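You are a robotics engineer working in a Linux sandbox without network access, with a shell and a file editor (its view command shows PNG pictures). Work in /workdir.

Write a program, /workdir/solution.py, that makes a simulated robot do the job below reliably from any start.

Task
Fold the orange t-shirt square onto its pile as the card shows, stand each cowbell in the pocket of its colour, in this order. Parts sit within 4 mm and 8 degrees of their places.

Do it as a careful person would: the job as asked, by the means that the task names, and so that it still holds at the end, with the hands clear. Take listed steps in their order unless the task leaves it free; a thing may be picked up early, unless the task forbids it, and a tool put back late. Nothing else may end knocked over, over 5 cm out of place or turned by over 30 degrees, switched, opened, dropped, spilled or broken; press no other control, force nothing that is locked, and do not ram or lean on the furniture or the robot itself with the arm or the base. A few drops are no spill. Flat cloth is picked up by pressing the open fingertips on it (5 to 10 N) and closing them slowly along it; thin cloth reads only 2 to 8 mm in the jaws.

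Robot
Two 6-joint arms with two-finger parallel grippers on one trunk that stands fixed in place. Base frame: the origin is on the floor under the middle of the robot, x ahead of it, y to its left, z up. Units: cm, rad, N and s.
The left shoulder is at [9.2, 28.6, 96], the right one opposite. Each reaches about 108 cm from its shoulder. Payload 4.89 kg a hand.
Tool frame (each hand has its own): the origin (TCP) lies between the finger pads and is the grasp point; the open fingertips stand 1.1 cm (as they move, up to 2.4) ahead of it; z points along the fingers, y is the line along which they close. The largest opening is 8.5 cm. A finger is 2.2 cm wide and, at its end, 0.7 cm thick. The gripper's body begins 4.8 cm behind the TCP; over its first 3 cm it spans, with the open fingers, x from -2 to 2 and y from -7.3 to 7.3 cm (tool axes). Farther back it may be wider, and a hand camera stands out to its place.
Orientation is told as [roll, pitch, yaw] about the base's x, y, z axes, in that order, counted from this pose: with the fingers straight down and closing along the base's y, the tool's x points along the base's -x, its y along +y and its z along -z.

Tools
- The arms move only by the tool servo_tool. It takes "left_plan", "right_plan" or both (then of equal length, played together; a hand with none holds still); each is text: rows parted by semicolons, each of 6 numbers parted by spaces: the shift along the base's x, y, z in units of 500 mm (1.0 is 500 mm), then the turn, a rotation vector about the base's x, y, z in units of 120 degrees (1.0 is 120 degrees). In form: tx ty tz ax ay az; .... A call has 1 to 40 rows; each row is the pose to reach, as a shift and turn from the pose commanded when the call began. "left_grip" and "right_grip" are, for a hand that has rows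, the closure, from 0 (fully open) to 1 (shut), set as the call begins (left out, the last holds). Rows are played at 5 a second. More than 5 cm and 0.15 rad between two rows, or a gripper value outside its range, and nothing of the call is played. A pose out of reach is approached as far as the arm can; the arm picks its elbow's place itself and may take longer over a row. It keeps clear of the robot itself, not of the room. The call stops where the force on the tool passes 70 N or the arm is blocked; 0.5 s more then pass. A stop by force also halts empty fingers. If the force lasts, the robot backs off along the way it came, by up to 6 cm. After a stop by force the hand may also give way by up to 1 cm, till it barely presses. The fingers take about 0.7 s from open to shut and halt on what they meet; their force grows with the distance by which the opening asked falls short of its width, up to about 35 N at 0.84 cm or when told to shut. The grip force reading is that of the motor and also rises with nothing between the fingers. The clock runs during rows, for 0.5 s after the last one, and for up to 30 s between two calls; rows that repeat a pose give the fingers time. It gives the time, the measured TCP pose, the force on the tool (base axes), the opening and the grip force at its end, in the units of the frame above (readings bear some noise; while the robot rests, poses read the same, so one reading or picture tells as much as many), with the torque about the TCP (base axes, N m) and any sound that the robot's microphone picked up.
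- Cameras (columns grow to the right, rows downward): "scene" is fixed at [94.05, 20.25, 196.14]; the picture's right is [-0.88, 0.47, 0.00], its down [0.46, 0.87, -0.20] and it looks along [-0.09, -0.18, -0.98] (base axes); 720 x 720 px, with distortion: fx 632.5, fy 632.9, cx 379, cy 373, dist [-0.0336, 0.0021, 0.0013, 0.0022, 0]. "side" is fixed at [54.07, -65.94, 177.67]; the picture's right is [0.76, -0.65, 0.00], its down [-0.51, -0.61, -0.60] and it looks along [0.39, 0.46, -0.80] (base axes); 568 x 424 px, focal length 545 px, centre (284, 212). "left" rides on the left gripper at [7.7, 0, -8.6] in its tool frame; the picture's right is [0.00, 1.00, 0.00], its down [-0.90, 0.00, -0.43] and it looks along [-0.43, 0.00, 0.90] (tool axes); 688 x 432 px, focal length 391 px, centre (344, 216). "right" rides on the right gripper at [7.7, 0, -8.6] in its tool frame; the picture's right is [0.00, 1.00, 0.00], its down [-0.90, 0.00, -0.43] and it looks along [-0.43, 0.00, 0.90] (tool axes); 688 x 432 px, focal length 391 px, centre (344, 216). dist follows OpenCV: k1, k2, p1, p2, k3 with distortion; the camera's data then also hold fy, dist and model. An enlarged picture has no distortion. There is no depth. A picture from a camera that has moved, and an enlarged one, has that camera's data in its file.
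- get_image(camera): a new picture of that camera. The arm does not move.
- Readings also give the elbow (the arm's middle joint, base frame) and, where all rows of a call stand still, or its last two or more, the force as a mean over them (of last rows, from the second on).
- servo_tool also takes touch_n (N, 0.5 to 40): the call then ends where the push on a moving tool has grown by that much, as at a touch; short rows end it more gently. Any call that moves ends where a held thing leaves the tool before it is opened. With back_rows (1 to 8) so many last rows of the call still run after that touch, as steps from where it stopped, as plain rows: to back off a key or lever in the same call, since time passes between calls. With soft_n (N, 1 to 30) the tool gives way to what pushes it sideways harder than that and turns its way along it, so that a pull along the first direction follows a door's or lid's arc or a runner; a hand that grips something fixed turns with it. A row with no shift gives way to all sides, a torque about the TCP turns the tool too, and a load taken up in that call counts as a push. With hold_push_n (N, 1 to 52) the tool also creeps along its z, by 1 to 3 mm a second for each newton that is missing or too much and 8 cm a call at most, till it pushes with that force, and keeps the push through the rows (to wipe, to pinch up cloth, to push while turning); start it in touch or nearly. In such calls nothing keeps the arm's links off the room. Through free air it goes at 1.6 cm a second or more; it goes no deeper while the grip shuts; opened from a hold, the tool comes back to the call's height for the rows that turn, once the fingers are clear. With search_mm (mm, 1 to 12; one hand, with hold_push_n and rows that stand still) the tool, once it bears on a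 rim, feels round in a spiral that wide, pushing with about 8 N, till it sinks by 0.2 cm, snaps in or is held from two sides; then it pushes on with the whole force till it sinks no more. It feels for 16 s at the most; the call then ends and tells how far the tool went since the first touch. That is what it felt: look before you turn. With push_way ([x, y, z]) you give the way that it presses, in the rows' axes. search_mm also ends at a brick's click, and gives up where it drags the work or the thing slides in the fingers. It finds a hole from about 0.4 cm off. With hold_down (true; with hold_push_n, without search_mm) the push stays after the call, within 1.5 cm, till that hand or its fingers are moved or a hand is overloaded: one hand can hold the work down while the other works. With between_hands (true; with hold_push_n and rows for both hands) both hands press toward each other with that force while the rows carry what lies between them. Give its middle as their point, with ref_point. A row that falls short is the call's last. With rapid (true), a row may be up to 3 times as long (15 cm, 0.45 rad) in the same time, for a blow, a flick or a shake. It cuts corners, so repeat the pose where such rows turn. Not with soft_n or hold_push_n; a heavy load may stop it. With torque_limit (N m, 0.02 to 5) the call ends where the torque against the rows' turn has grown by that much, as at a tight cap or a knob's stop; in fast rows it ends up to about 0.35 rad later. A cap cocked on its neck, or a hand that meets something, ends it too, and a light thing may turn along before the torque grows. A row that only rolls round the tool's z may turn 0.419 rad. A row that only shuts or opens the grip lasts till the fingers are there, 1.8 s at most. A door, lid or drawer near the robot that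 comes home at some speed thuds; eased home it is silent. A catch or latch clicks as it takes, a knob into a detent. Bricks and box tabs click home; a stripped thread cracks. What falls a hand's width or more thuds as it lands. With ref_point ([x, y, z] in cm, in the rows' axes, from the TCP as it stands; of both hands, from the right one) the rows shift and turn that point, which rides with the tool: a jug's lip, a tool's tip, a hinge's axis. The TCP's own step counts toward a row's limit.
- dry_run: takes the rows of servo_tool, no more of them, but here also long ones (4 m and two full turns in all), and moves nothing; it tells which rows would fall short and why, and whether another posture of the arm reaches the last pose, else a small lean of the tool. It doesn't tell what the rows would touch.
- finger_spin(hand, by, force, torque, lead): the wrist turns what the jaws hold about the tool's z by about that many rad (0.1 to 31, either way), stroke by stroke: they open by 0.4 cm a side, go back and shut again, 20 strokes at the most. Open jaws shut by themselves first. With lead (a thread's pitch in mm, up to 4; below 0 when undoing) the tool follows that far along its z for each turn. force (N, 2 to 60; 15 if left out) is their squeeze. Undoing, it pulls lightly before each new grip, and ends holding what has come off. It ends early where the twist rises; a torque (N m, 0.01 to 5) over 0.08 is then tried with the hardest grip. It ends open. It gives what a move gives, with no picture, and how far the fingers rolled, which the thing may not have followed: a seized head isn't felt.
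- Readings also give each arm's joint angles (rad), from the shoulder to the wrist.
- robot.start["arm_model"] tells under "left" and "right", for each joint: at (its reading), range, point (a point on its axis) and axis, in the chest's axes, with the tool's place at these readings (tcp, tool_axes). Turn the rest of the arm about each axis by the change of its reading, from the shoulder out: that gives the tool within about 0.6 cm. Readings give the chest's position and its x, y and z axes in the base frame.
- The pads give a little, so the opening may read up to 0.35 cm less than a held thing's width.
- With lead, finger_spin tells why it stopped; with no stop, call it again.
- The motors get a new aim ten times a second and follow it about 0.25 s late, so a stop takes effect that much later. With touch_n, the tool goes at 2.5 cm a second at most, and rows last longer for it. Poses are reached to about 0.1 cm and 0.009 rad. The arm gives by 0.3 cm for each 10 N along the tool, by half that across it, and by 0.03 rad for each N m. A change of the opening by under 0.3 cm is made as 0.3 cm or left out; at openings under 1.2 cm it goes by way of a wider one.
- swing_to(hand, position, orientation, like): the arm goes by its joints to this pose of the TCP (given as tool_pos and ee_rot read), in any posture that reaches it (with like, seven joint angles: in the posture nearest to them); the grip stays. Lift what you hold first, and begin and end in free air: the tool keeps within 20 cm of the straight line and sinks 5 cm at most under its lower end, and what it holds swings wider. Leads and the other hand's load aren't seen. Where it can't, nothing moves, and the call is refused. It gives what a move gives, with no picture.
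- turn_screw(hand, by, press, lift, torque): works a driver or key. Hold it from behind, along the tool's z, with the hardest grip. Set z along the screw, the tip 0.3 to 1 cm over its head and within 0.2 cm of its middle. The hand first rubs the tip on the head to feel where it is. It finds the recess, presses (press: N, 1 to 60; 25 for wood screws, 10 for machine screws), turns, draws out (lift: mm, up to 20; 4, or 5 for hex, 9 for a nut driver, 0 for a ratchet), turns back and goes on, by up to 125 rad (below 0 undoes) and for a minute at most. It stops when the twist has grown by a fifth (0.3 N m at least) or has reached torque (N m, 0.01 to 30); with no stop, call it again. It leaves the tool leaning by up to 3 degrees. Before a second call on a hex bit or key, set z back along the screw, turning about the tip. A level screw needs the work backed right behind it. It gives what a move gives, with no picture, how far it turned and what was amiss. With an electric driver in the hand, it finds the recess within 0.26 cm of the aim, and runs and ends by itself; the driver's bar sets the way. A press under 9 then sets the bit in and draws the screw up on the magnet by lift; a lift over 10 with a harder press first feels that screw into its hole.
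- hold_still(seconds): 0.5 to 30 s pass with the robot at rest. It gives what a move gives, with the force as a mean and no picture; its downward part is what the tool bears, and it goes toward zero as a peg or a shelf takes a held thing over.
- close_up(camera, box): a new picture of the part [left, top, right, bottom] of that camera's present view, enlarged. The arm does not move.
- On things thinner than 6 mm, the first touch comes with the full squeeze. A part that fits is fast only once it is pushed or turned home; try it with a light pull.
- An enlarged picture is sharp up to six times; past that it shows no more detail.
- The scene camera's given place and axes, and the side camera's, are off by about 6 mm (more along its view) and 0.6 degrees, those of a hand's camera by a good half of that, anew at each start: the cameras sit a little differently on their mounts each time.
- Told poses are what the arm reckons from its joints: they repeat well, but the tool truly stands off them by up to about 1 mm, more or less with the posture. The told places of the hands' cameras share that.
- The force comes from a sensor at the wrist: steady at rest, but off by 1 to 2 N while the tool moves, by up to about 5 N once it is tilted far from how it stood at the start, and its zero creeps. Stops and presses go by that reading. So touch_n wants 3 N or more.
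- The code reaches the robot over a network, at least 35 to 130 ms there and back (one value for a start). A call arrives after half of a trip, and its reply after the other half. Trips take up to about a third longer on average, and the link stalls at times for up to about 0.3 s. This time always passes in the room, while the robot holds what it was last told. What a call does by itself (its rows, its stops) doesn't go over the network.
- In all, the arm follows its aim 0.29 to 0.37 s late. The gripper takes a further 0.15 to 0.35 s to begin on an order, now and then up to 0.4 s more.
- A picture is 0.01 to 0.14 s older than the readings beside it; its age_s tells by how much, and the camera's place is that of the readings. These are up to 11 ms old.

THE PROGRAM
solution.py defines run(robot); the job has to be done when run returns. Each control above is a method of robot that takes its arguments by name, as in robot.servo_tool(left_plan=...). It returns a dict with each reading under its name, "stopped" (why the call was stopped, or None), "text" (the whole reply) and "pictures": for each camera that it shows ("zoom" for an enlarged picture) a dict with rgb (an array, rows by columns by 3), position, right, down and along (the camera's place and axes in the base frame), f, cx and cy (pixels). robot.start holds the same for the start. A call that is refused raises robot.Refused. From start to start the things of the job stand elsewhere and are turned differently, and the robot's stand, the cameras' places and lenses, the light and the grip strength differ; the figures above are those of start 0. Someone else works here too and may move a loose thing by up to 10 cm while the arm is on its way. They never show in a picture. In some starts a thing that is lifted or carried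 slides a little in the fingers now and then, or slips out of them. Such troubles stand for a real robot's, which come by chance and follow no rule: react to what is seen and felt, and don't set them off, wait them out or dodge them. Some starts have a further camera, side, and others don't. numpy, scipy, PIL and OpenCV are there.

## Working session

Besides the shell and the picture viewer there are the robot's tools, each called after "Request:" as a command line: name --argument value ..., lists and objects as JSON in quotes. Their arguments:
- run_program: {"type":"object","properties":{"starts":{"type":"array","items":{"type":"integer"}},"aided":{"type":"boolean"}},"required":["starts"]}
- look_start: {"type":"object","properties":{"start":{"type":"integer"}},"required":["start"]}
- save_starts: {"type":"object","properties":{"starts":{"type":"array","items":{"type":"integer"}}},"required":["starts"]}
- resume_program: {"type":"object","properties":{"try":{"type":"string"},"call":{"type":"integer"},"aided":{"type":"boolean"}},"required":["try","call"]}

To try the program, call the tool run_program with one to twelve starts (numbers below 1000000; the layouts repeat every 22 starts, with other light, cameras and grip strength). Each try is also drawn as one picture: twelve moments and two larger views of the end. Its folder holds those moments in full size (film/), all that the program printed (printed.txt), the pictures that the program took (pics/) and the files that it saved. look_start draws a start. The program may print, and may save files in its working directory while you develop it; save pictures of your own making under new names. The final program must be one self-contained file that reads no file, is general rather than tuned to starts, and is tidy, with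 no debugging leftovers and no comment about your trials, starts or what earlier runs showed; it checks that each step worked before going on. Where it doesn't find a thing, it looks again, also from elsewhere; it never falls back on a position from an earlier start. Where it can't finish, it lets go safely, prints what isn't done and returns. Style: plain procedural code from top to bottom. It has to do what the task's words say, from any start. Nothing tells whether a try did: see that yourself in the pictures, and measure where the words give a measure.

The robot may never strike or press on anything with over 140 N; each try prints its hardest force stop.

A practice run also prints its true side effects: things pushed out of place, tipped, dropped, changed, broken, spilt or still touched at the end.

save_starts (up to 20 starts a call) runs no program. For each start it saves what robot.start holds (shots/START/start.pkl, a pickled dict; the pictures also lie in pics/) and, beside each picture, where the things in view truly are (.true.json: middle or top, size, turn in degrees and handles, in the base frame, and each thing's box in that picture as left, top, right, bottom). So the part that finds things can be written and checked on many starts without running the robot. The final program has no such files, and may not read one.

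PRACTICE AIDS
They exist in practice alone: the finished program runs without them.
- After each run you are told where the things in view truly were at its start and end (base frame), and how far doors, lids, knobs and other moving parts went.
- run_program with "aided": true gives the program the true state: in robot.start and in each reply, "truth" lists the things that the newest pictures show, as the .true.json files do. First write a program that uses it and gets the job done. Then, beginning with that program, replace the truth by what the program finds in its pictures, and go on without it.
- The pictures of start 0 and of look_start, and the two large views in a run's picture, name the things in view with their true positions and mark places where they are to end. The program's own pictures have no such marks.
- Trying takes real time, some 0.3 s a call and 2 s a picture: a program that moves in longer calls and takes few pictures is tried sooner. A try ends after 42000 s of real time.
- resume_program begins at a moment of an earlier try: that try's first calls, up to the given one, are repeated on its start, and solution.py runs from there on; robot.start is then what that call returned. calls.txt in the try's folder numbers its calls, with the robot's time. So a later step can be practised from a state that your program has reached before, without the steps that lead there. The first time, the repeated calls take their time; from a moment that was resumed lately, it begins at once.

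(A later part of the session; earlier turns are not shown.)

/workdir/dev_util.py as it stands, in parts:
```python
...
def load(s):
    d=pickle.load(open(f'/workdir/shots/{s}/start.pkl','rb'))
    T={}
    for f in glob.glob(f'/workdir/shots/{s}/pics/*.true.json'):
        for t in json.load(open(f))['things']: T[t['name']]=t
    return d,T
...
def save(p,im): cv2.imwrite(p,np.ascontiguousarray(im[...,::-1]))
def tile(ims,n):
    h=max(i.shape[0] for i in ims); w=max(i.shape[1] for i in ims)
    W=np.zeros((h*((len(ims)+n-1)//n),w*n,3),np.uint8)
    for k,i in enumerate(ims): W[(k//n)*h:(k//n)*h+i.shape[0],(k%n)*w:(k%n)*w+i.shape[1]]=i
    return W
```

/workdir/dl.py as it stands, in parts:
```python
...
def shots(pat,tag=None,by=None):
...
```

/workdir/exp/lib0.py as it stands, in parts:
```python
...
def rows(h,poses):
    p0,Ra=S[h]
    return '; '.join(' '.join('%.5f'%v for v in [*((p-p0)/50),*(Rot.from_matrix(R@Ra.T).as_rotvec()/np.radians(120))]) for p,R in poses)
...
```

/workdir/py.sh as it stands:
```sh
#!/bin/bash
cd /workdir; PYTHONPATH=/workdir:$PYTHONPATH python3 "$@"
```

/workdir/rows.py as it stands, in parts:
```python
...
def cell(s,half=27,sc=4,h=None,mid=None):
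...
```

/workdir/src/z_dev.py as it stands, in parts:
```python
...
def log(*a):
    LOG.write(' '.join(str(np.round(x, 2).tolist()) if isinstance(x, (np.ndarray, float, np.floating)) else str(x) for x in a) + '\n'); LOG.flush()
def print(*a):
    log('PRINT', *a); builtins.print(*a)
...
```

View /workdir/tmp/a.jpg

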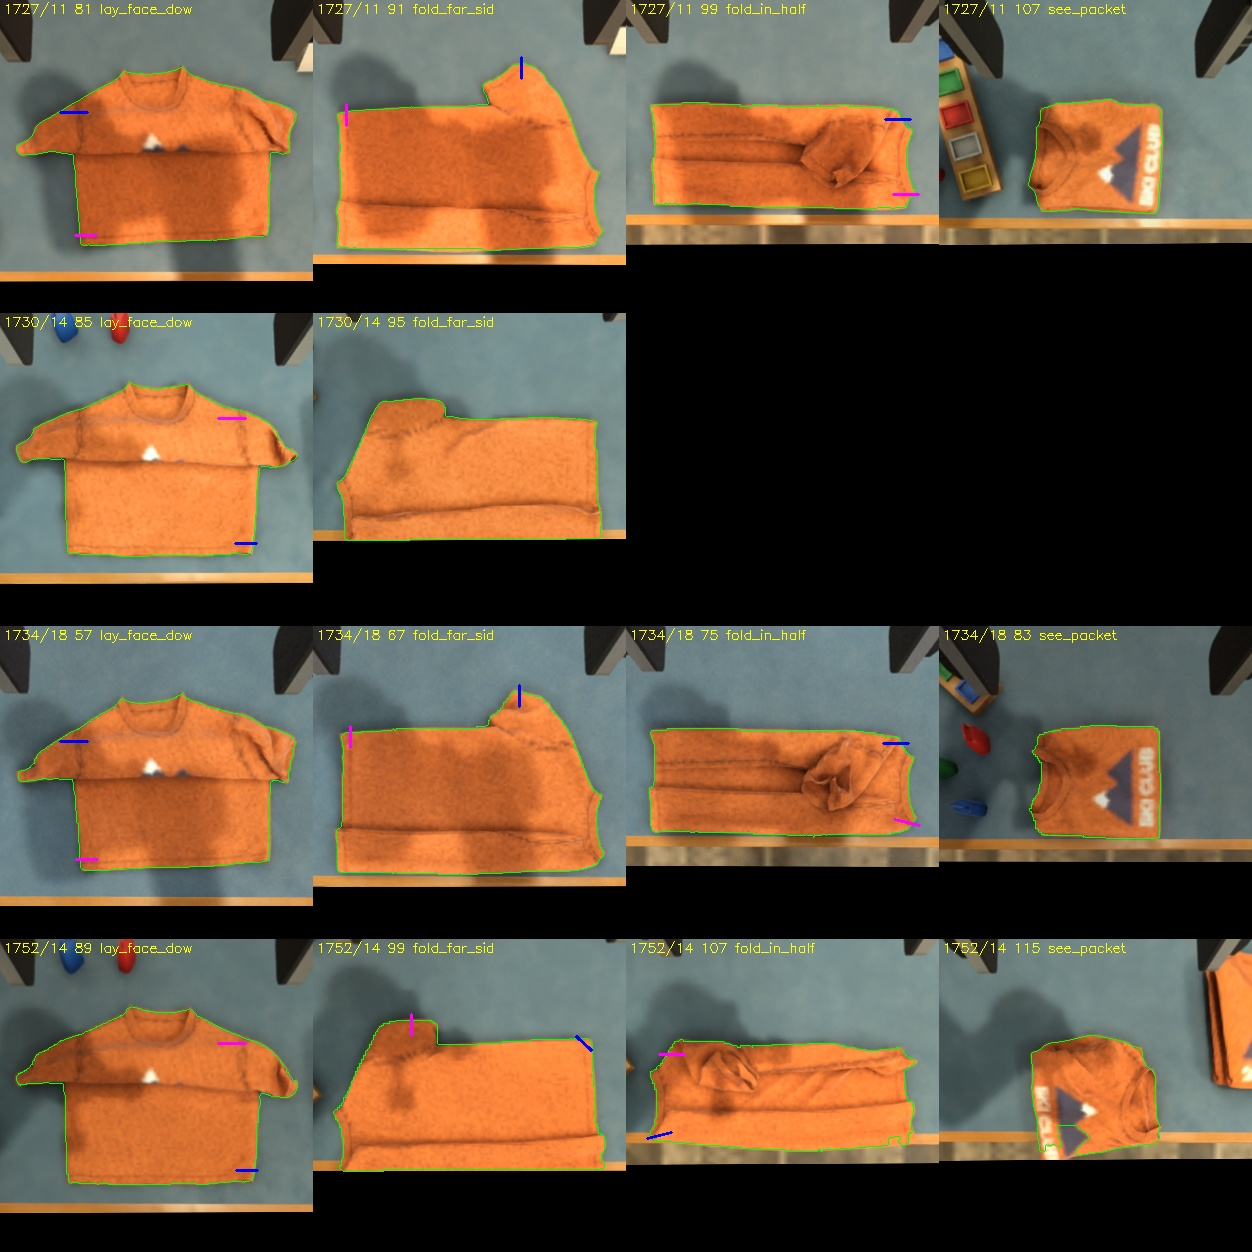

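```bash
cd /workdir && cat > tmp/v23.py <<'E'
from rows import *
pat=sys.argv[1]; rows={}
for s in shots(pat):
    by=s['by']; r=rows.setdefault(s['dir'],{})
    if 'see_packet' in by and 'outline' in s and 'p' not in r: r['p']=cell(s,16,7)
    if 'overhang' in by or ('stack_outline' in by and 'push_pile' not in by and 'a' not in r):
        r['b' if 'a' in r else 'a']=cell(s,16,7,5.0)
    if s['tag']=='peek': r['k']=cv2.resize(s['shot']['rgb'][30:290,170:520],(303,225))
out=[]
for r in rows.values():
    if 'a' in r:
        cs=[r['p'],r['a'],r.get('b',r['a']*0),r['k']]; h=cs[0].shape[0]
        out.append(np.hstack([cv2.resize(c,(c.shape[1],h)) for c in cs]))
lo,hi=int(sys.argv[2]),int(sys.argv[3])
save('/workdir/tmp/a.jpg',tile(out[lo:hi],1))
E
./py.sh tmp/v23.py '023*' 0 6; cp tmp/a.jpg tmp/a1.jpg; ./py.sh tmp/v23.py '023*' 6 12; grep -h SHIRT runs/023_start1730/log.txt runs/023_start1752/log.txt | cut -c1-200; grep -h WORKPLACE runs/023*/log.txt | cut -c1-100
```

```text
SHIRT lay_face_down<fold_shirt x 4.5 33.5 y -22.5 24.17 area 909.9 rect [19.0, 0.83] 0.0 [14.5, 23.33] TRUE None
SHIRT fold_far_side<fold_shirt x 0.0 23.67 y -23.67 20.5 area 868.49 rect [11.89, -1.62] -0.37 [11.83, 22.06] TRUE None
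SHIRT lay_face_down<fold_shirt x 4.83 34.5 y -22.33 24.5 area 935.9 rect [19.67, 1.08] 0.0 [14.83, 23.42] TRUE None
SHIRT fold_far_side<fold_shirt x 0.0 25.17 y -23.83 21.33 area 921.83 rect [12.64, -1.27] -0.26 [12.58, 22.57] TRUE None
SHIRT fold_in_half<fold_shirt x -1.33 17.17 y -23.17 21.0 area 712.35 rect [7.71, -1.18] 1.5 [9.02, 22.08] TRUE None
SHIRT see_packet<put_on_pile<fold_shirt x -2.33 17.67 y -69.52 -48.18 area 339.43 rect [7.88, -58.74] 7.12 [9.86, 10.4] TRUE None
SHIRT see_packet<lift_onto_pile<put_on_pile x -3.62 17.72 y -69.74 -48.24 area 346.5 rect [7.74, -58.94] 8.13 [10.06, 10.57] TRUE None
WORKPLACE [0.0, -35.63, 0.0] -1.0 2.6 pile [15.51, -97.6] -5.71 [10.91, 9.44] {'depth': 3.3, 'over':
WORKPLACE [0.0, -54.17, 0.0] 1.0 1.68 pile [21.67, -102.0] 0.0 [10.67, 9.33] {'depth': 3.3, 'over': 
WORKPLACE [0.0, -53.8, 0.0] 1.0 1.67 pile [19.15, -100.78] 18.44 [10.86, 9.54] {'depth': 3.3, 'over'
WORKPLACE [0.0, -44.97, 0.0] 1.0 2.6 pile [19.0, -88.67] -18.43 [10.75, 9.28] {'depth': 3.3, 'over':
WORKPLACE [0.0, -54.32, 0.0] 1.0 2.6 pile [15.64, -101.91] -9.09 [10.76, 9.51] {'depth': 3.3, 'over'
WORKPLACE [0.0, -49.26, 0.0] -1.0 -1.32 pile [19.52, -87.44] 4.57 [10.83, 9.34] {'depth': 3.3, 'over
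WORKPLACE [44.0, 0.0, 0.0] 1.0 0.72 pile [15.23, -89.71] 12.53 [11.53, 9.89] {'depth': 3.3, 'over': 
WORKPLACE [0.0, -50.43, 0.0] 1.0 2.6 pile [17.39, -92.68] 2.29 [10.8, 9.33] {'depth': 3.3, 'over': 3
WORKPLACE [0.0, -44.23, 0.0] 1.0 1.6 pile [24.0, -97.86] 28.61 [10.84, 9.62] {'depth': 3.3, 'over': 
WORKPLACE [0.0, -48.33, 0.0] 1.0 2.6 pile [20.17, -89.5] 0.0 [10.83, 9.17] {'depth': 3.3, 'over': 3.
WORKPLACE [0.0, -48.52, 0.0] -1.0 -1.35 pile [19.19, -86.69] 4.4 [10.85, 9.37] {'depth': 3.3, 'over'
WORKPLACE [44.0, 0.0, 0.0] 1.0 0.71 pile [14.99, -89.63] 11.31 [11.51, 9.9] {'depth': 3.3, 'over': 3
```

View /workdir/tmp/a1.jpg

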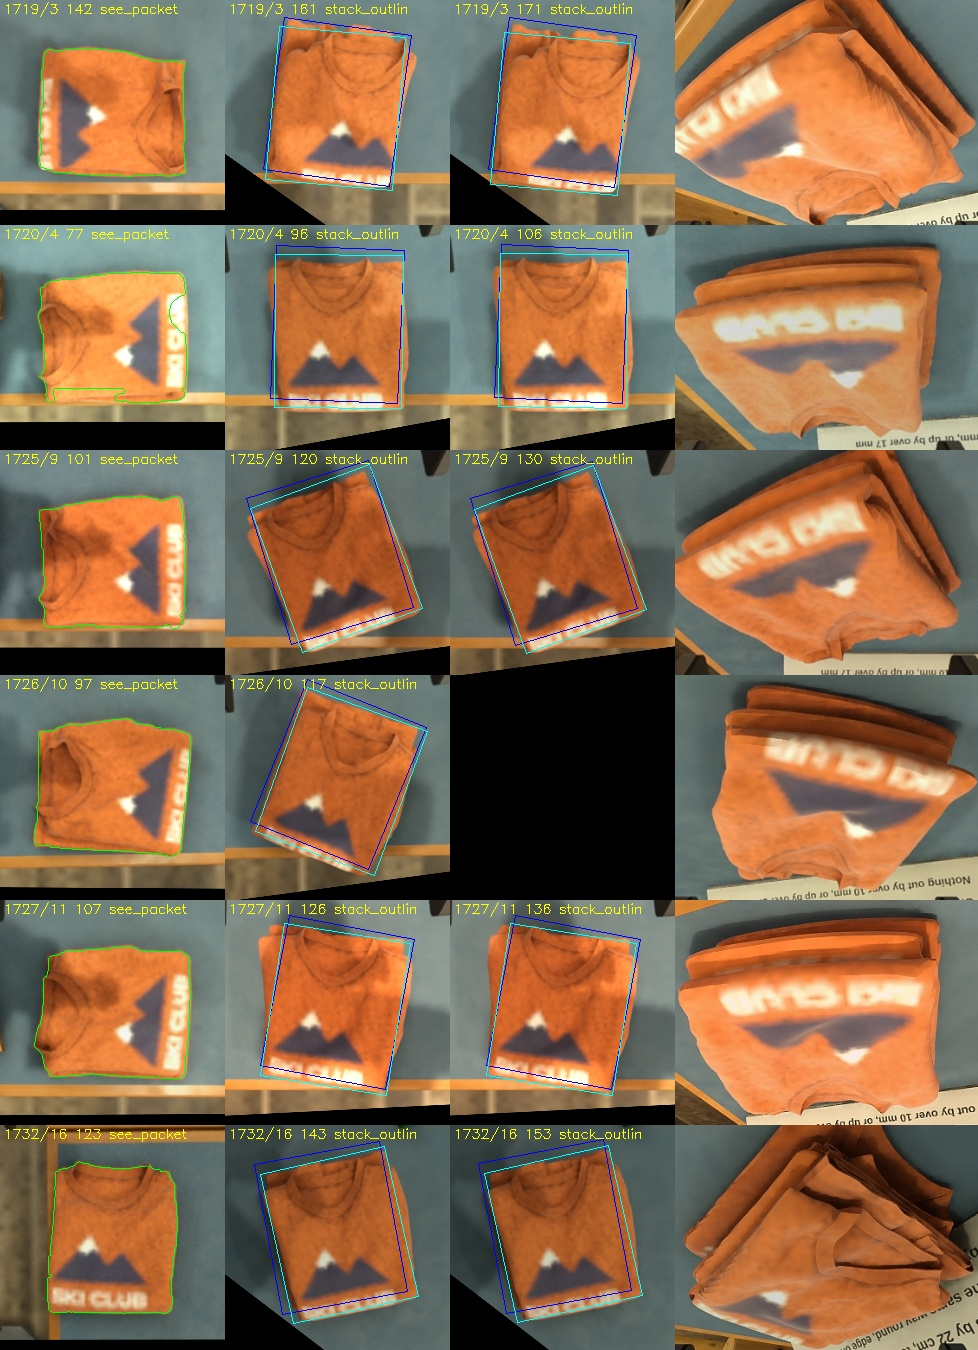

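View /workdir/tmp/a.jpg

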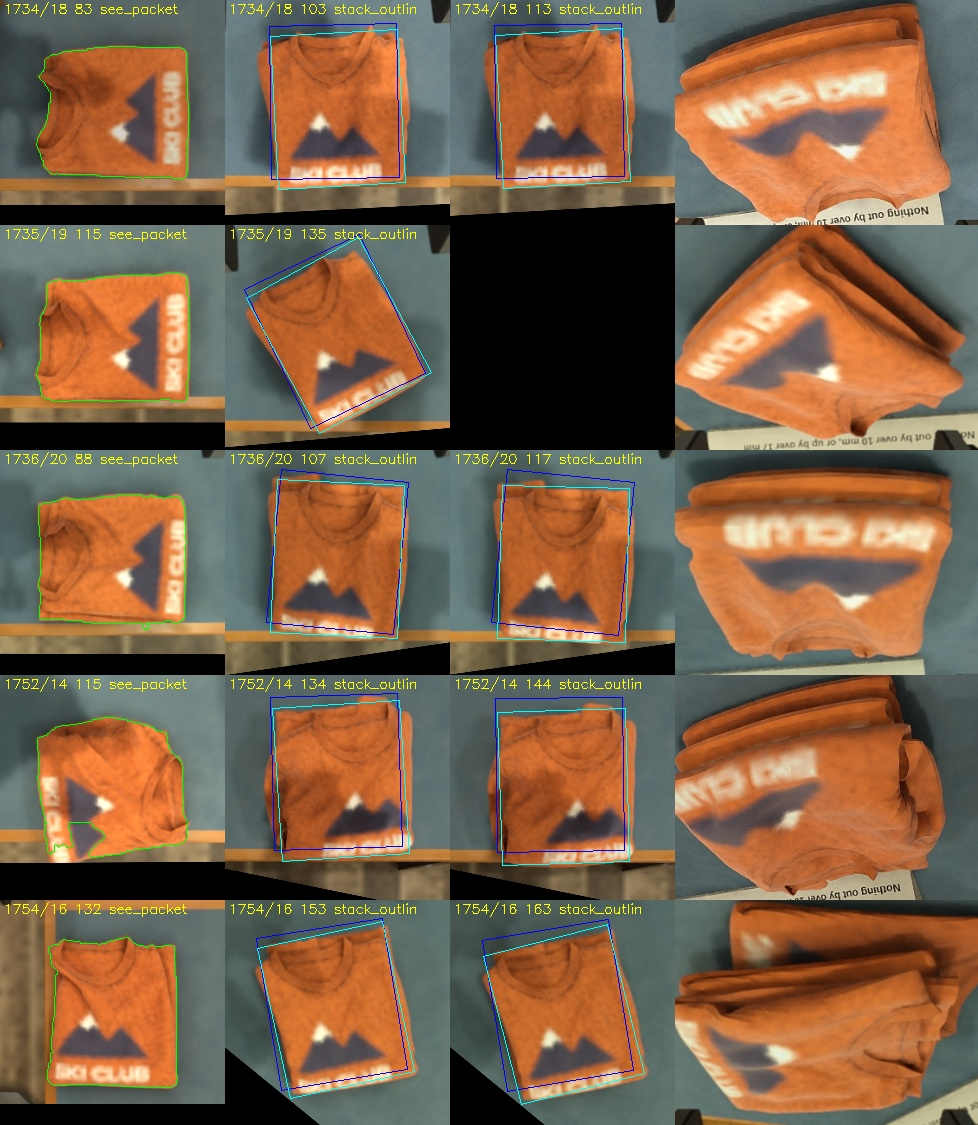

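```bash
cd /workdir && cat dl.py | head -40; python3 - <<'E'
import pickle
S=pickle.load(open('/workdir/runs/023_start1727/shots.pkl','rb'))
s=[s for s in S if 'see_packet' in s['by']][0]
print(s['truth']['orange t-shirt'])
E
```

```text
import sys,glob,pickle,numpy as np,cv2,os
sys.path.insert(0,'/workdir')
from dev_util import tile,save
def core(*parts):
    G={}; exec(compile(''.join(open('/workdir/src/'+p).read() for p in parts),'core','exec'),G); return G
def shots(pat,tag=None,by=None):
    for d in sorted(glob.glob('/workdir/runs/'+pat)):
        if not os.path.exists(d+'/shots.pkl'): continue
        files=[f for f in sorted(glob.glob(d+'/pics/*.png'),key=lambda f:int(os.path.basename(f).split('_')[0])) if not os.path.basename(f).startswith('000_')]
        for i,s in enumerate(pickle.load(open(d+'/shots.pkl','rb'))):
            if tag and not (s['tag'] or '').startswith(tag): continue
            if by and by not in s['by']: continue
            f=files[i:i+1]
            if not f: continue
            s['shot']['rgb']=cv2.imread(f[0])[...,::-1].copy(); s['dir']=d; s['start']=int(d.split('start')[-1].split('_')[0]); s['file']=f[0]
            yield s
def tru(s,name):
    t=s['truth'][name]; return s['axes'].T@(np.array(t['centre'])-s['origin']),t.get('yaw',0)-np.degrees(np.arctan2(s['axes'][1,0],s['axes'][0,0])),t.get('tilt',0)
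def label(im,t): im=np.ascontiguousarray(im); cv2.putText(im,str(t),(3,13),0,.45,(255,255,0),1); return im
def setup(G,s,cal={}):
    """put the core's state to that of a saved shot; returns the shot, calibrated"""
    st=G['state']; st.clear(); h=s['shot']['camera']
    st.update(origin=s['origin'],axes=s['axes'],reply=s['reply'],tint=dict(s['tint']),mount=dict(s['mount']))
    G['set_frame'](s['origin'][:2],G['bearing'](s['axes'][:,0]))
    pic=dict(s['shot']); pic['position']=s['axes']@pic['position']+s['origin']
    for n in('right','down','along'): pic[n]=s['axes']@pic[n]
    if h!='scene' and h not in s['mount']:
        k=(s['dir'],h)
        if k not in cal:
            sv=[x for x in shots(os.path.basename(s['dir'])) if x['shot']['camera']==h]; sv=sv[-1] if s['start']%22==16 and h=='left' else sv[0]
            p2=dict(sv['shot'])
            for n in('right','down','along'): p2[n]=sv['axes']@p2[n]
            st['reply']=sv['reply']; G['note_mount'](h,p2); G['note_tint'](sv['shot'],(30,-60),(28,58)); cal[k]=(st['mount'][h],st['tint'][h]); st['reply']=s['reply']
        st['mount'][h],st['tint'][h]=cal[k]
    return G['in_table_frame'](pic,h)
{'name': 'orange t-shirt', 'centre': [64.0, -5.9, 75.4], 'corners': [[55.5, 4.6, 74.4], [55.7, -15.0, 74.6], [73.0, -14.7, 75.2], [73.0, 4.8, 74.3]], 'top_z': 78.4, 'own_corners': [[63.7, 4.3, 74.7], [68.0, 4.2, 75.0], [63.5, -9.1, 75.3], [59.4, -3.1, 76.9]], 'lies_open': 0.25, 'neck': [64.4, 5.4, 75.5]}
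```

```bash
cd /workdir && cat src/c_find.py | sed -n '/def cloth_mask/,$p' | head -150
```

```text
def cloth_mask(view):
    """Where a view shows orange cloth, its print included."""
    red, blue, scale = view["chroma"][..., 0], view["chroma"][..., 1], view["scale"]
    inland = on_table(view["behind"], TABLE_RIM + 0.7) & view["seen"]
    warm = (red > 0.42) & (blue < -0.3) & (inland | (red + blue / 3 > 0.4))
    orange = opened(warm & view["seen"] & (nearest_colour(view["chroma"], ("cloth", "gold", "red")) == 0), 0.5 * scale)
    if orange.any():
        pale = (red > 0.25) & (red + blue > 0.04) & (view["light"] > np.median(view["light"][orange]) + 0.3)
        orange |= opened(pale, 0.4 * scale) & grown(orange, 6 * scale)
    gaps = ~grown(~grown(orange, 5 * scale), 5 * scale)
    printed = (np.linalg.norm(view["chroma"], axis=-1) > 0.17) & inland
    return opened(orange | opened(gaps & printed, 0.5 * scale), 0.5 * scale)


def outline_of(view, mask):
    contour = max(cv2.findContours(mask.astype(np.uint8), cv2.RETR_EXTERNAL, cv2.CHAIN_APPROX_NONE)[0], key=len)[:, 0]
    return view["places"][contour[:, 1], contour[:, 0]]


def rectangle_of(outline, near_yaw=0.0):
    """The smallest rectangle round an outline as middle, yaw and half sizes; of its four yaws, the nearest."""
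    yaw = near_yaw + wrap(cv2.minAreaRect(outline.astype(np.float32))[2] - near_yaw, 90)
    local = outline @ about_z(yaw)[:2, :2]
    return about_z(yaw)[:2, :2] @ (local.max(0) + local.min(0)) / 2, yaw, np.ptp(local, axis=0) / 2


def cloth_bodies(shot):
    """The outlines of the bulky pieces of cloth in a picture, largest first."""
    view = plan_view(shot, (21, -75), (24, 48), 3.0, 3)
    mask = cloth_mask(view)
    for hole in blobs(~mask, 1)[1:]:
        mask |= hole
    return [outline_of(view, part) for part in blobs(opened(mask, 9 * 3), 120 * 9)]


def shirt_outline(shot, middle, half, height):
    """The outline of the loose shirt, or None."""
    view = plan_view(shot, middle, half, height, 6)
    places = view["places"]
    apart = (to_rectangle(places, *state["pile"]) > 0.8) & (to_rectangle(places, *state["board"], BOARD_HALF) > 1.0)
    parts = blobs(opened(cloth_mask(view) & apart, 7), 150 * 36)
    return outline_of(view, parts[0]) if parts else None


def heap_axis(outline):
    """The bearing across the heap from the corner of the sleeve that sticks out beside its deepest notch."""
    hull = np.sort(cv2.convexHull(outline.astype(np.float32), returnPoints=False)[:, 0])
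    bays = [np.take(outline, range(a, b + 1), 0, mode="wrap") for a, b in zip(hull, [*hull[1:], hull[0] + len(outline)])]
    bay = max(bays, key=lambda points: to_segment(points, points[0], points[-1]).sum())
    middle = outline.mean(0)
    sleeve = max(bay[0], bay[-1], key=lambda end: wrap(bearing(end - middle) - bearing(bay.mean(0) - middle)))
    return bearing(middle - sleeve)


def heap_ends(outline, axis):
    """The sleeve's corner and the tip opposite to it."""
    return outline[np.argmin(outline @ heading(axis - 15))], outline[np.argmax(outline @ heading(axis + 12))]


def pile_rectangle(shot, middle, height):
    """The pile's top as a rectangle whose yaw points from the print to the collar, or None."""
    view = plan_view(shot, middle, 26, height - 0.8, 5)
    mask = cloth_mask(view)
    if "packet" in state:
        mask &= to_rectangle(view["behind"], *state["packet"]) > 0.3
    for hole in blobs(~mask, 1)[1:]:
        mask |= hole
    parts = [rectangle_of(outline_of(view, part)) for part in blobs(opened(mask, 9 * 5), 250 * 25)]
    if not parts:
        return None
    middle, yaw, half = min(parts, key=lambda part: np.linalg.norm(part[0] - middle))
    inside = to_rectangle(view["places"], middle, yaw, half) < -1.5
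    printed = view["places"][inside & (view["chroma"][..., 0] < 0.4)]
    yaws = yaw + np.array([0, 180]) + 90 * (half[1] > half[0])
    away = middle - printed.mean(0) if len(printed) else heading(0)
    return middle, wrap(max(yaws, key=lambda angle: away @ heading(angle))), np.sort(half)[::-1]


# ---------------------------------------------------------------- surveys

def examine_bell(colour, place):
    """The pose of a bell that has fallen. From one side a standing bell can look like a lying one, so two views have to agree."""
    outward = bearing(place - state["shoulder"][nearer_hand(place)][:2])
    shots = [look(place, 30, 20, outward + turn) for turn in (-45, 45)]
    to_board = to_rectangle(place, *state["board"], BOARD_HALF)
    options = []
    for floor, rest in itertools.product([0.0] * int(to_board > -2) + [POCKET_RIM - 0.3] * int(to_board < 2), range(len(RESTS))):
        fits = [fit_resting(shot, place, 3.2, floor, rest) for shot in shots]
        scores = [score * (0.5 + 0.5 * shows_bell(shot, pose, colour)) for shot, (score, pose) in zip(shots, fits)]
        options.append((sum(scores) - 0.15 * min(2.0, np.linalg.norm(fits[0][1][0] - fits[1][1][0])), fits[np.argmax(scores)][1]))
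    return max(options, key=lambda option: option[0])[1]


def survey(shot=None):
    """Finds the board and every bell that isn't in its pocket, from further viewpoints while one is missing or doubtful."""
    views = [((16, -24), 54, 0.0), ((42, -24), 50, 0.0), ((18, -56), 50, None), ((10, -12), 36, None),
             ((10, -38), 36, None), ((30, -12), 36, None), ((30, -38), 36, None), ((22, -85), 50, None)]
    if state["astray"]:
        views.insert(1, (state["board"][0], 34, None))
    board, unsearched = None, []
    fits = {colour: (0.0, None) for colour in COLOURS if colour not in state["seated"]}
    for index, (place, distance, yaw) in enumerate(views):
        if index or shot is None:
            shot = look(place, distance, yaw=yaw)
        unsearched.append((shot, place))
        if board is None:
            board, whole = spot_board(shot)
            if not whole or "pockets" not in state and not pocket_colours(shot, board):
                if board is not None and index < 4:
                    views.insert(index + 1, (board[0], 44 + 3 * index, None))
                board = None
                continue
            note_board(shot, board)
        for (shot, place), colour in itertools.product(unsearched, fits):
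            if fits[colour][0] < 0.43:
                fits[colour] = max(fits[colour], spot_bell(shot, colour, place), key=lambda fit: fit[0])
        unsearched = []
        if all(score > 0.43 - 0.02 * index for score, _ in fits.values()):
            break
    if board is None:
        raise Trouble("the board with the pockets cannot be found")
    state["bells"] = {colour: pocket_pose(colour) for colour in state["seated"]}
    for colour, (_, pose) in fits.items():
        if pose is not None:
            state["bells"][colour] = examine_bell(colour, bell_place(pose)) if colour in state["astray"] else pose


def note_board(shot, board):
    """Keeps the board's pose, always counted from the same end, and on first sight its home and its pockets' colours."""
    if "pockets" in state:
        board = board[0], state["board"][1] + wrap(board[1] - state["board"][1], 180)
    else:
        state["pockets"], state["board's home"] = pocket_colours(shot, board), board
    state["board"] = board


def pocket_pose(colour):
    return bell_pose(pocket_place(state["board"], state["pockets"].index(colour)), state["board"][1], POCKET_FLOOR)


def survey_cloth():
    """Finds the pile and the loose shirt; the pile is the bigger of the two."""
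    for place, distance in (((20, -80), 54), ((18, -70), 60), ((22, -95), 50)):
        bodies = cloth_bodies(look(place, distance, yaw=0.0, hand="right"))
        if len(bodies) >= 2:
            state["pile"], state["heap"] = rectangle_of(bodies[0]), bodies[1]
            return
    raise Trouble("the shirt and its pile cannot be found")
```

```bash
cd /workdir && cat > tmp/skew.py <<'E'
import sys,glob,pickle,numpy as np,re
def hd(a): return np.array([np.cos(np.radians(a)),np.sin(np.radians(a))])
for d in sorted(sum((glob.glob('/workdir/runs/'+p) for p in sys.argv[1:]),[])):
    try: S=pickle.load(open(d+'/shots.pkl','rb')); L=open(d+'/log.txt').read()
    except Exception: continue
    m=re.search(r'WORKPLACE \[.*?\] (\S+) (\S+)',L)
    if not m: continue
    det=float(m[1]); k=int(d.split('start')[-1].split('_')[0])
    def T(s): return s['truth'].get('orange t-shirt')
    def rect(t,toward):
        c=np.array(t['corners'])[:,:2]; mid=c.mean(0); e=[c[1]-c[0],c[2]-c[1]]
        a=max(e+[-x for x in e],key=lambda v:v@toward/np.linalg.norm(v)); b=[x for x in e if abs(x@a)/np.linalg.norm(x)/np.linalg.norm(a)<.5][0]
        return mid,a/np.linalg.norm(a),np.linalg.norm(a),np.linalg.norm(b)
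    def row(t,mid=None,u=None):
        c=np.array(t['own_corners'])[:,:2]; n=np.array(t['neck'][:2]); m0,u0,l,w=rect(t,n-np.array(t['centre'][:2]))
        if mid is None: mid,u=m0,u0
        v=np.array([-u[1],u[0]])*det
        h=np.sort((c[:2]-mid)@v)[::-1]
        return 'size %.1fx%.1f off %+.1f,%+.1f %+3.0f° hem %+.1f %+.1f (mid %+.1f gap %.1f, at %.1f) neck %+.1f at %.1f'%(l,w,(m0-mid)@u,(m0-mid)@v,det*np.degrees(np.arctan2(u[0]*u0[1]-u[1]*u0[0],u@u0)),*h,h.mean(),h[0]-h[1],((c[:2]-mid)@u).mean(),(n-mid)@v,(n-mid)@u)
    P=[s for s in S if 'see_packet' in s['by']]; O=[s for s in S if 'overhang' in s['by'] or 'stack_outline' in s['by']]
    if not P or not O or not T(P[-1]) or 'pile1' not in O[0]['truth']: continue
    p=O[0]['truth']['pile1']; u=hd(p['yaw']+90); n=np.array(T(O[0])['neck'][:2])-p['centre'][:2]; u=u*np.sign(u@n)
    print(k,'L%-2d'%(k%22),'M' if det<0 else ' ','P',row(T(P[-1])).replace('off +0.0,+0.0  +0° ','').replace('off +0.0,-0.0  -0° ',''),'\n           S',row(T(O[0]),np.array(p['centre'][:2]),u))
E
python3 tmp/skew.py '023*' '018*' '019*'
```

```text
1719 L3  M P size 19.4x16.1 off +0.0,+0.0  -0° hem +0.6 -3.4 (mid -1.4 gap 4.1, at 9.3) neck +1.6 at 9.2 
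           S size 18.1x18.5 off -0.3,+0.5  +8° hem +1.5 -3.9 (mid -1.2 gap 5.4, at 11.0) neck +2.5 at 8.7
1720 L4    P size 19.1x17.3 hem +0.5 -2.5 (mid -1.0 gap 3.0, at 9.1) neck +0.1 at 9.5 
           S size 20.6x17.2 off -0.3,-0.0  -0° hem +2.6 -3.3 (mid -0.4 gap 5.9, at 9.9) neck +0.9 at 9.2
1725 L9    P size 19.8x17.9 hem -1.0 -3.6 (mid -2.3 gap 2.6, at 9.6) neck -0.1 at 9.3 
           S size 20.7x17.5 off -0.1,+0.5  +2° hem +1.3 -3.4 (mid -1.1 gap 4.6, at 10.2) neck +1.0 at 8.9
1726 L10   P size 21.5x17.2 hem -0.7 -3.1 (mid -1.9 gap 2.4, at 9.9) neck -1.9 at 9.4 
           S size 21.9x17.5 off -0.1,+0.7  +2° hem +1.2 -2.5 (mid -0.7 gap 3.7, at 10.4) neck -0.6 at 8.6
1727 L11   P size 19.6x17.3 hem +0.5 -3.8 (mid -1.6 gap 4.3, at 9.3) neck -0.2 at 10.5 
           S size 21.4x19.2 off -0.0,+1.0  -0° hem +4.1 -3.8 (mid +0.2 gap 7.9, at 10.7) neck +0.7 at 9.7
1732 L16   P size 20.1x16.0 hem -0.7 -2.9 (mid -1.8 gap 2.2, at 9.9) neck -0.5 at 9.9 
           S size 21.0x16.5 off -0.1,-0.2  -2° hem +0.4 -3.4 (mid -1.5 gap 3.7, at 10.5) neck -0.2 at 8.7
1734 L18   P size 19.1x17.6 hem +1.0 -3.0 (mid -1.0 gap 4.0, at 9.6) neck -0.1 at 9.2 
           S size 20.6x17.4 off -0.4,+0.6  +0° hem +3.5 -3.2 (mid +0.1 gap 6.7, at 10.3) neck -0.0 at 10.0
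1735 L19   P size 19.9x17.2 hem +0.9 -1.4 (mid -0.3 gap 2.3, at 9.0) neck +0.9 at 10.4 
           S size 20.2x17.0 off -0.6,+0.5  +1° hem +2.1 -2.0 (mid +0.1 gap 4.1, at 9.2) neck +1.4 at 9.8
1736 L20   P size 20.3x17.6 hem -0.4 -3.2 (mid -1.8 gap 2.8, at 9.7) neck +0.0 at 9.3 
           S size 21.0x18.8 off +0.3,+0.2  +1° hem +3.1 -3.8 (mid -0.3 gap 6.9, at 11.2) neck -0.2 at 9.0
1752 L14 M P size 19.1x16.6 off +0.0,+0.0  -0° hem +1.7 -2.4 (mid -0.4 gap 4.0, at 9.5) neck +1.6 at 10.0 
           S size 18.1x17.9 off -0.5,+0.5  +4° hem +4.3 -3.3 (mid +0.5 gap 7.6, at 10.5) neck +1.9 at 8.8
1754 L16   P size 19.5x17.4 hem -0.5 -3.0 (mid -1.7 gap 2.5, at 9.6) neck +2.7 at 9.7 
           S size 20.4x17.2 off -0.1,-0.6  -0° hem +0.5 -4.0 (mid -1.7 gap 4.5, at 10.2) neck +1.6 at 8.6
```

```bash
cd /workdir && for k in 1732 1754; do echo == $k; grep -E 'BERTH|FETCHED|^PILE|push_pile_back|STACK|PUSHED' runs/023_start$k/log.txt | grep -v 'travel<' | cut -c1-190; done; grep -E 'PUSHED' runs/021*/log.txt | cut -c1-150
```

```text
== 1732
PILE [16.3, -89.32] 12.31 [10.74, 9.61] pile0 [17.9, -88.4, 1.0] 10 pile1 [16.8, -89.7, 3.1] 12
BERTH [36.9, -31.82]
PILE [36.87, -31.66] 13.71 [10.68, 9.11] pile0 [38.4, -30.4, 1.0] 10 pile1 [37.4, -31.6, 3.1] 12
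FETCHED [36.9, -31.82] [36.87, -31.66] 13.71 [10.68, 9.11] pile0 [38.4, -30.4, 1.0] 10 pile1 [37.4, -31.6, 3.1] 12
STACK [37.33, -32.07] 11.31 [11.2, 9.98] pile0 [38.4, -30.4, 1.0] 10 pile1 [37.4, -31.6, 3.1] 12
STACK [37.29, -32.08] 11.31 [11.16, 9.94] pile0 [38.4, -30.4, 1.0] 10 pile1 [37.4, -31.6, 3.1] 12
STACK [37.25, -32.07] 11.31 [11.12, 9.92] pile0 [38.4, -30.4, 1.0] 10 pile1 [37.4, -31.6, 3.1] 12
155 push_pile_back<put_on_pile<fold_shirt t=435.9 real=4561   | r [25.0, -59.6, 1.9] F[-3.7, 8.0, 17.5] w8.67 g4
156 push_pile_back<put_on_pile<fold_shirt t=440.2 real=4647   | r [17.6, -75.0, 0.9] F[0.6, -0.4, 1.8] w8.53 g0
STACK [32.32, -82.22] -31.12 [12.54, 11.26] pile0 [31.1, -80.0, 1.0] 60 pile1 [32.0, -81.6, 3.1] 60
161 push_pile_back<put_on_pile<fold_shirt t=451.7 real=4757   | r [29.4, -79.3, 1.0] F[-0.3, -0.6, 1.6] w8.53 g0
STACK [33.01, -94.33] -19.49 [12.03, 12.98] pile0 [32.0, -92.2, 1.0] 70 pile1 [32.9, -94.3, 3.1] 72
PUSHED [16.3, -89.32] [33.01, -94.33] 13.71 [10.68, 9.11] pile0 [32.0, -92.2, 1.0] 70 pile1 [32.9, -94.3, 3.1] 72 {'centre': [32.9, -95.7, 5.5], 'corners': [[22.2, -102.3, 4.8], [38.0, -107.
== 1754
PILE [15.79, -89.25] 11.56 [10.74, 9.63] pile0 [17.4, -88.3, 1.0] 9 pile1 [16.3, -89.5, 3.1] 12
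BERTH [35.45, -32.75]
PILE [35.5, -32.67] 12.68 [10.69, 9.05] pile0 [36.8, -31.9, 1.0] 9 pile1 [36.0, -32.5, 3.1] 12
FETCHED [35.45, -32.75] [35.5, -32.67] 12.68 [10.69, 9.05] pile0 [36.8, -31.9, 1.0] 9 pile1 [36.0, -32.5, 3.1] 12
STACK [35.74, -32.43] 9.46 [11.13, 10.32] pile0 [36.8, -31.9, 1.0] 9 pile1 [36.0, -32.5, 3.1] 12
STACK [35.04, -32.91] 11.31 [11.12, 10.34] pile0 [36.6, -32.0, 1.0] 9 pile1 [35.3, -33.0, 3.1] 14
STACK [35.05, -32.94] 11.31 [11.12, 10.3] pile0 [36.6, -32.0, 1.0] 9 pile1 [35.3, -33.0, 3.1] 14
165 push_pile_back<put_on_pile<fold_shirt t=458.5 real=4841   | r [24.1, -60.8, 2.0] F[-2.7, 10.2, 17.4] w8.71 g3
166 push_pile_back<put_on_pile<fold_shirt t=462.0 real=4898 STOP stopped in row 15 (right hand): the held thing lef  | r [18.5, -76.6, 1.8] F[-0.1, 0.2, 1.2] w8.51 g0
STACK [17.7, -89.03] 15.12 [12.42, 12.63] pile0 [20.5, -84.8, 1.0] 13 pile1 [17.5, -89.1, 3.1] 24
PUSHED [15.79, -89.25] [17.7, -89.03] 12.68 [10.69, 9.05] pile0 [20.5, -84.8, 1.0] 13 pile1 [17.5, -89.1, 3.1] 24 {'centre': [16.3, -89.8, 5.5], 'corners': [[4.5, -86.6, 4.8], [11.8, -102.1,
runs/021_start1697/log.txt:PUSHED [15.21, -97.21] [15.14, -95.53] -5.44 [10.67, 9.12]  
runs/021_start1699/log.txt:PUSHED [15.43, -96.68] [15.43, -96.68] 9.46 [10.7, 9.04]  
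runs/021_start1700/log.txt:PUSHED [16.69, -93.41] [16.69, -93.41] 15.26 [10.74, 9.06]  
runs/021_start1703/log.txt:PUSHED [19.28, -100.97] [18.97, -98.93] 19.75 [10.89, 9.03]  
runs/021_start1705/log.txt:PUSHED [15.33, -101.74] [15.43, -100.02] -8.43 [10.63, 9.0]  
runs/021_start1707/log.txt:PUSHED [21.27, -91.73] [20.9, -90.46] 15.95 [10.7, 9.68]  
runs/021_start1709/log.txt:PUSHED [13.08, -102.62] [12.83, -101.34] 4.09 [10.75, 8.98]  
runs/021_start1711/log.txt:PUSHED [17.11, -93.61] [16.11, -91.91] -2.73 [10.75, 9.29]  
runs/021_start1712/log.txt:PUSHED [17.3, -92.69] [16.3, -91.39] 2.66 [10.72, 9.07]  
runs/021_start1714/log.txt:PUSHED [18.34, -89.69] [17.63, -88.34] -4.09 [11.09, 9.06]  
```

```bash
cd /workdir && cat > tmp/pp.py <<'E'
from rows import *
out=[]
for s in shots(sys.argv[1]):
    if s['start'] in [int(x) for x in sys.argv[2].split(',')] and 'push_pile' in s['by']: out.append(cell(s,24,5,4.5))
save('/workdir/tmp/a.jpg',tile(out,4))
E
./py.sh tmp/pp.py '023*' 1732,1754
```

```text
(no output)
```

View /workdir/tmp/a.jpg

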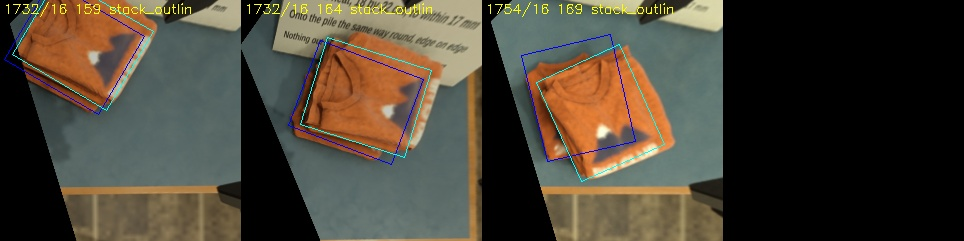

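```bash
cd /workdir && sed -n '150,162p' runs/023_start1732/calls.txt | cut -c1-400; sed -n '/^153 /,/^161 /p' runs/023_start1732/log.txt | cut -c1-220; ls runs/023_start1732/film; cat mock2.py | head -80
```

```text
150 418.1 s servo_tool
151 419.6 s servo_tool
152 422.9 s servo_tool
153 423.0 s get_image
154 427.2 s servo_tool
155 435.9 s servo_tool
156 440.2 s servo_tool
157 441.7 s servo_tool
158 443.8 s servo_tool
159 443.9 s get_image
160 447.0 s servo_tool
161 451.7 s servo_tool
162 453.4 s servo_tool
00_0s.png
01_28s.png
02_64s.png
03_91s.png
04_122s.png
05_158s.png
06_229s.png
07_294s.png
08_368s.png
09_462s.png
10_641s.png
11_734s.png
"""offline audit with idealised perception: python3 mock2.py [-v] [-b] starts"""
import sys,os,time,traceback,numpy as np,cv2
from mock import Mock,K,R0,Rot
from dev_util import load,tile,save
PARTS='a_base b_see c_find d_things e_shirt f_run'.split()
if '-d' in sys.argv: PARTS+=['z_dev','x_log','x_full']; os.makedirs('/workdir/tmp/mock_start5',exist_ok=True); os.chdir('/workdir/tmp/mock_start5'); open('log.txt','w')
def dense(P): 
    P=np.array(P+P[:1],float); r=np.concatenate([[0],np.cumsum(np.linalg.norm(np.diff(P,axis=0),axis=1))]); t=np.arange(0,r[-1],.15); return np.stack([np.interp(t,r,P[:,i]) for i in(0,1)],1)
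def go(k,verbose,bells_only):
    name=k; k,*SH=[int(x) for x in k.split(',')]
    G={}; exec(compile(''.join(open('/workdir/src/%s.py'%p).read() for p in PARTS),'core','exec'),G); st=G['state']; m=Mock(k); T=m.T; g=type('g',(),G)
    W={}; ev=[]
    def tf(n): t=T[n]; return (st['axes'].T@(np.array(t['centre'])-st['origin']))[:2],t['yaw']-g.bearing(st['axes'][:,0]) if 'yaw' in t else 0
    def init():
        if W: return
        W['board']=tf('prize board'); W['home']=W['board']; W['bells']={c:g.bell_pose(*tf(c+' cowbell')) for c in g.COLOURS}; W['bells0']=dict(W['bells']); W['heap']=tf('orange t-shirt')[0]; W['held']=None; W['stage']=0
        PILES={0:(19,-99,14),3:(15,-98,-7),4:(21,-101,-2),5:(15,-97,9),6:(18,-92,15),7:(18,-95,-22),9:(18,-100,0),13:(22,-89,20),14:(20,-85,5),15:(18,-102,0),16:(20,-88,0),17:(20,-95,0),19:(18,-94,29),21:(18,-91,0)}
        n=[n for n in T if 'folded' in n]; W['pile']=(tf(n[0])[0],g.wrap(tf(n[0])[1]+90,180),np.array([10.9,9.1])) if n else (np.array(PILES[k%22][:2],float),PILES[k%22][2],np.array([10.9,9.1]))
    def inview(sh,p): uv=g.pixels(sh,np.array([*p,2.])); return 15<uv[0]<673 and 15<uv[1]<(420 if abs(uv[0]-344)<110 else 265)
    def spot_board(sh): init(); return (W['board'],True) if inview(sh,W['board'][0]) else (None,False)
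    def near(p): return min(W['bells'],key=lambda c:np.linalg.norm(g.bell_place(W['bells'][c])-p))
    G.update(note_mount=lambda *a:None,table_edge=(lambda f:lambda v,a:f(v,a) if 'left' not in st['tint'] and 'right' not in st['tint'] else (0.,0.))(G['table_edge']),spot_board=spot_board,fit_board=lambda *a:W['board'],pocket_colours=lambda *a:list(g.COLOURS),
      spot_bell=lambda sh,c,*a:(1,W['bells'][c]) if inview(sh,g.bell_place(W['bells'][c])) else (0,None),fit_bell=lambda sh,p,*a:(1,W['bells'][near(p)]),shows_bell=lambda sh,pose,c:near(g.bell_place(pose))==c,held_bell=lambda sh,h,e:e,fit_resting=lambda sh,p,*a:(1,W['bells'][near(p)]),
      pile_rectangle=lambda *a:W['pile'])
    ft=G['find_table']
    def ft2(p):
        r=ft(p); init()
        if SH: g.shift_frame(SH[:2])
        if SH[2:]: g.set_frame(st['origin'][:2],g.bearing(st['axes'][:,0])+SH[2])
        return r
    G['find_table']=ft2
    nt=G['note_tint']; G['note_tint']=lambda sh,*a:nt(sh,*a) if sh['camera']=='scene' else st['tint'].update({sh['camera']:0})
    circle=lambda c,r:np.array([c+r*g.heading(a) for a in range(0,360,4)])
    G['cloth_bodies']=lambda sh:[dense(g.box(*W['pile'],0)[:,:2].tolist()),circle(W['heap'],9)]
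    th={0:0,3:4,4:41,8:26,10:-2,11:-5,13:9,14:37,16:10,18:38,19:15,21:20}.get(k%22,20)
    G['heap_axis']=lambda o:0; G['heap_ends']=lambda o,a:(W['heap']+12*g.heading(90+th),W['heap']+11*g.heading(th-83))
    def shirt(sh,middle,half,h):
        s=W['stage']
        if s==0: return circle(W['heap'],10)
        fr,F=W['line']; tb=lambda P:P@fr[1][:2,:2].T+fr[0][:2]
        if s==1: return tb(dense([(4,15.5),(21,16),(22,22),(28,17),(32,7),(34,6),(33,0),(34,-6),(32,-7),(28,-17),(22,-22),(21,-16),(4,-16.5)]))
        if s==2: return tb(dense([(0,22),(25,22),(25.5,-2),(30,-2),(33.5,-9),(23,-18),(14,-21),(2,-21),(0,-18)])+(F,0))
        if s==3: return tb(dense([(0,22),(17,22),(17,-18),(14,-21),(3,-21),(0,-18)])+(F,0))
        if s==4: return tb(dense([(0,22),(18,22),(18,0),(0,0)])+(F,0))+W.get('pshift',0)
    G['shirt_outline']=shirt
    def after(name,fn):
        f=G[name]
        def w(*a,**kw): r=f(*a,**kw); fn(r,*a); return r
        G[name]=w
    for i,n in enumerate(['spread_shirt','lay_face_down','fold_far_side','fold_in_half']): after(n,lambda r,*a,i=i:W.update(stage=i+1))
    def grips(r,places,packet,pile):
        if 'lift_onto_pile' in [f.name for f in traceback.extract_stack()]:
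            W['turned']=pile[:2]; ev.append('GRIPS strain %.1f pile %s %.0f '%(r[0],np.round(pile[0]).tolist(),pile[1])+' '.join('%s lean %d cam %d'%(h[0],g.lean_of(t)*-np.sign(t[1,2])*g.SIDE[h],g.bearing(t[:,0])) for h,(p,t) in r[1].items()))
    after('choose_grips',grips)
    after('draw_cloth',lambda r,stations,*a:ev.append('X'+'/'.join('%d'%max(g.extra_lean(h,x[h]) for x in stations) for h in g.HANDS)))
    after('choose_workplace',lambda r:(W.update(line=r),ev.append('line %.1f m%d front %.1f s%.1f'%(r[0][0].sum(),np.linalg.det(r[0][1]),r[1],g.folding_strain(r[0])))))
    after('clear_areas',lambda r,*a:W.update(cleared=(W['board'],dict(W['bells'])),area=a[0]))
    after('carry_bell',lambda r,c,*a:ev.append(c[:2]+('' if r else '!')))
    after('slide_board',lambda r,goal:ev.append('board'))
    after('pinch_poses',lambda r,gr,w:'pinch' in [f.name for f in traceback.extract_stack()] and ev.append('P none' if r is None else 'P'+'/'.join('%s%d'%(h[0],g.lean_of(x[1]))+('>%d,%d'%(g.lean_of(r[h][1]),g.wrap(g.bearing(r[h][1][:,1])-g.bearing(x[1][:,1]))) if g.angle_between(x,r[h])>1 else '') for h,x in gr.items())))
    sp=G['fetch_pile']
    def sp2(goal):
        if np.linalg.norm(goal-W['pile'][0])>=1.5: ev.append('PILE%s'%np.round(goal-W['pile'][0]).tolist()); W['pile']=(goal,*W['pile'][1:])
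        return sp(goal)
    G['fetch_pile']=sp2
    G['stack_outline']=lambda:(G['look'](st['pile'][0],42,8,hand='right'),dense(g.box(*st['pile'],0)[:,:2].tolist())+(1.8*g.heading(st['pile'][1]+90*W.setdefault('oh',[1,-1,0]).pop(0)) if len(W.get('oh',[0,0]))>1 else 0))[1]
    after('push_stroke',lambda r,goal:np.linalg.norm(goal-st['pile'][0])>2.2 and ev.append('PUSH none %s'%np.round(goal-st['pile'][0],1) if r is None else 'PUSH%s %s%d'%(np.round(r[1][2][0]-r[1][1][0])[:2].tolist(),r[0][0],g.lean_of(r[1][0][1]))))
    def slid(r,place,shift,h,f):
        if h==5: W['heap']=W['heap']+shift; ev.append('HEAP%s'%np.round(shift))
        if h==3: W['pshift']=shift; ev.append('PACKET%s'%np.round(shift))
    after('press_and_slide',slid)
    servo=m.servo_tool
    def pose(h): p,R=m.P[h]; return st['axes'].T@(p-st['origin']),st['axes'].T@R@R0
    def servo2(**kw):
        before={h:pose(h) for h in m.P}; w0=dict(m.w); servo(**kw); stopped=None
        for h in m.P:
            H=W.get('held')
            if 'touch_n' in kw and 'press_and_slide' in [f.name for f in traceback.extract_stack()]: stopped='touch'
            if H and H[0]==h:
                if m.w[h]>H[2]+.2 and h+'_grip' in kw: W['held']=None
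```

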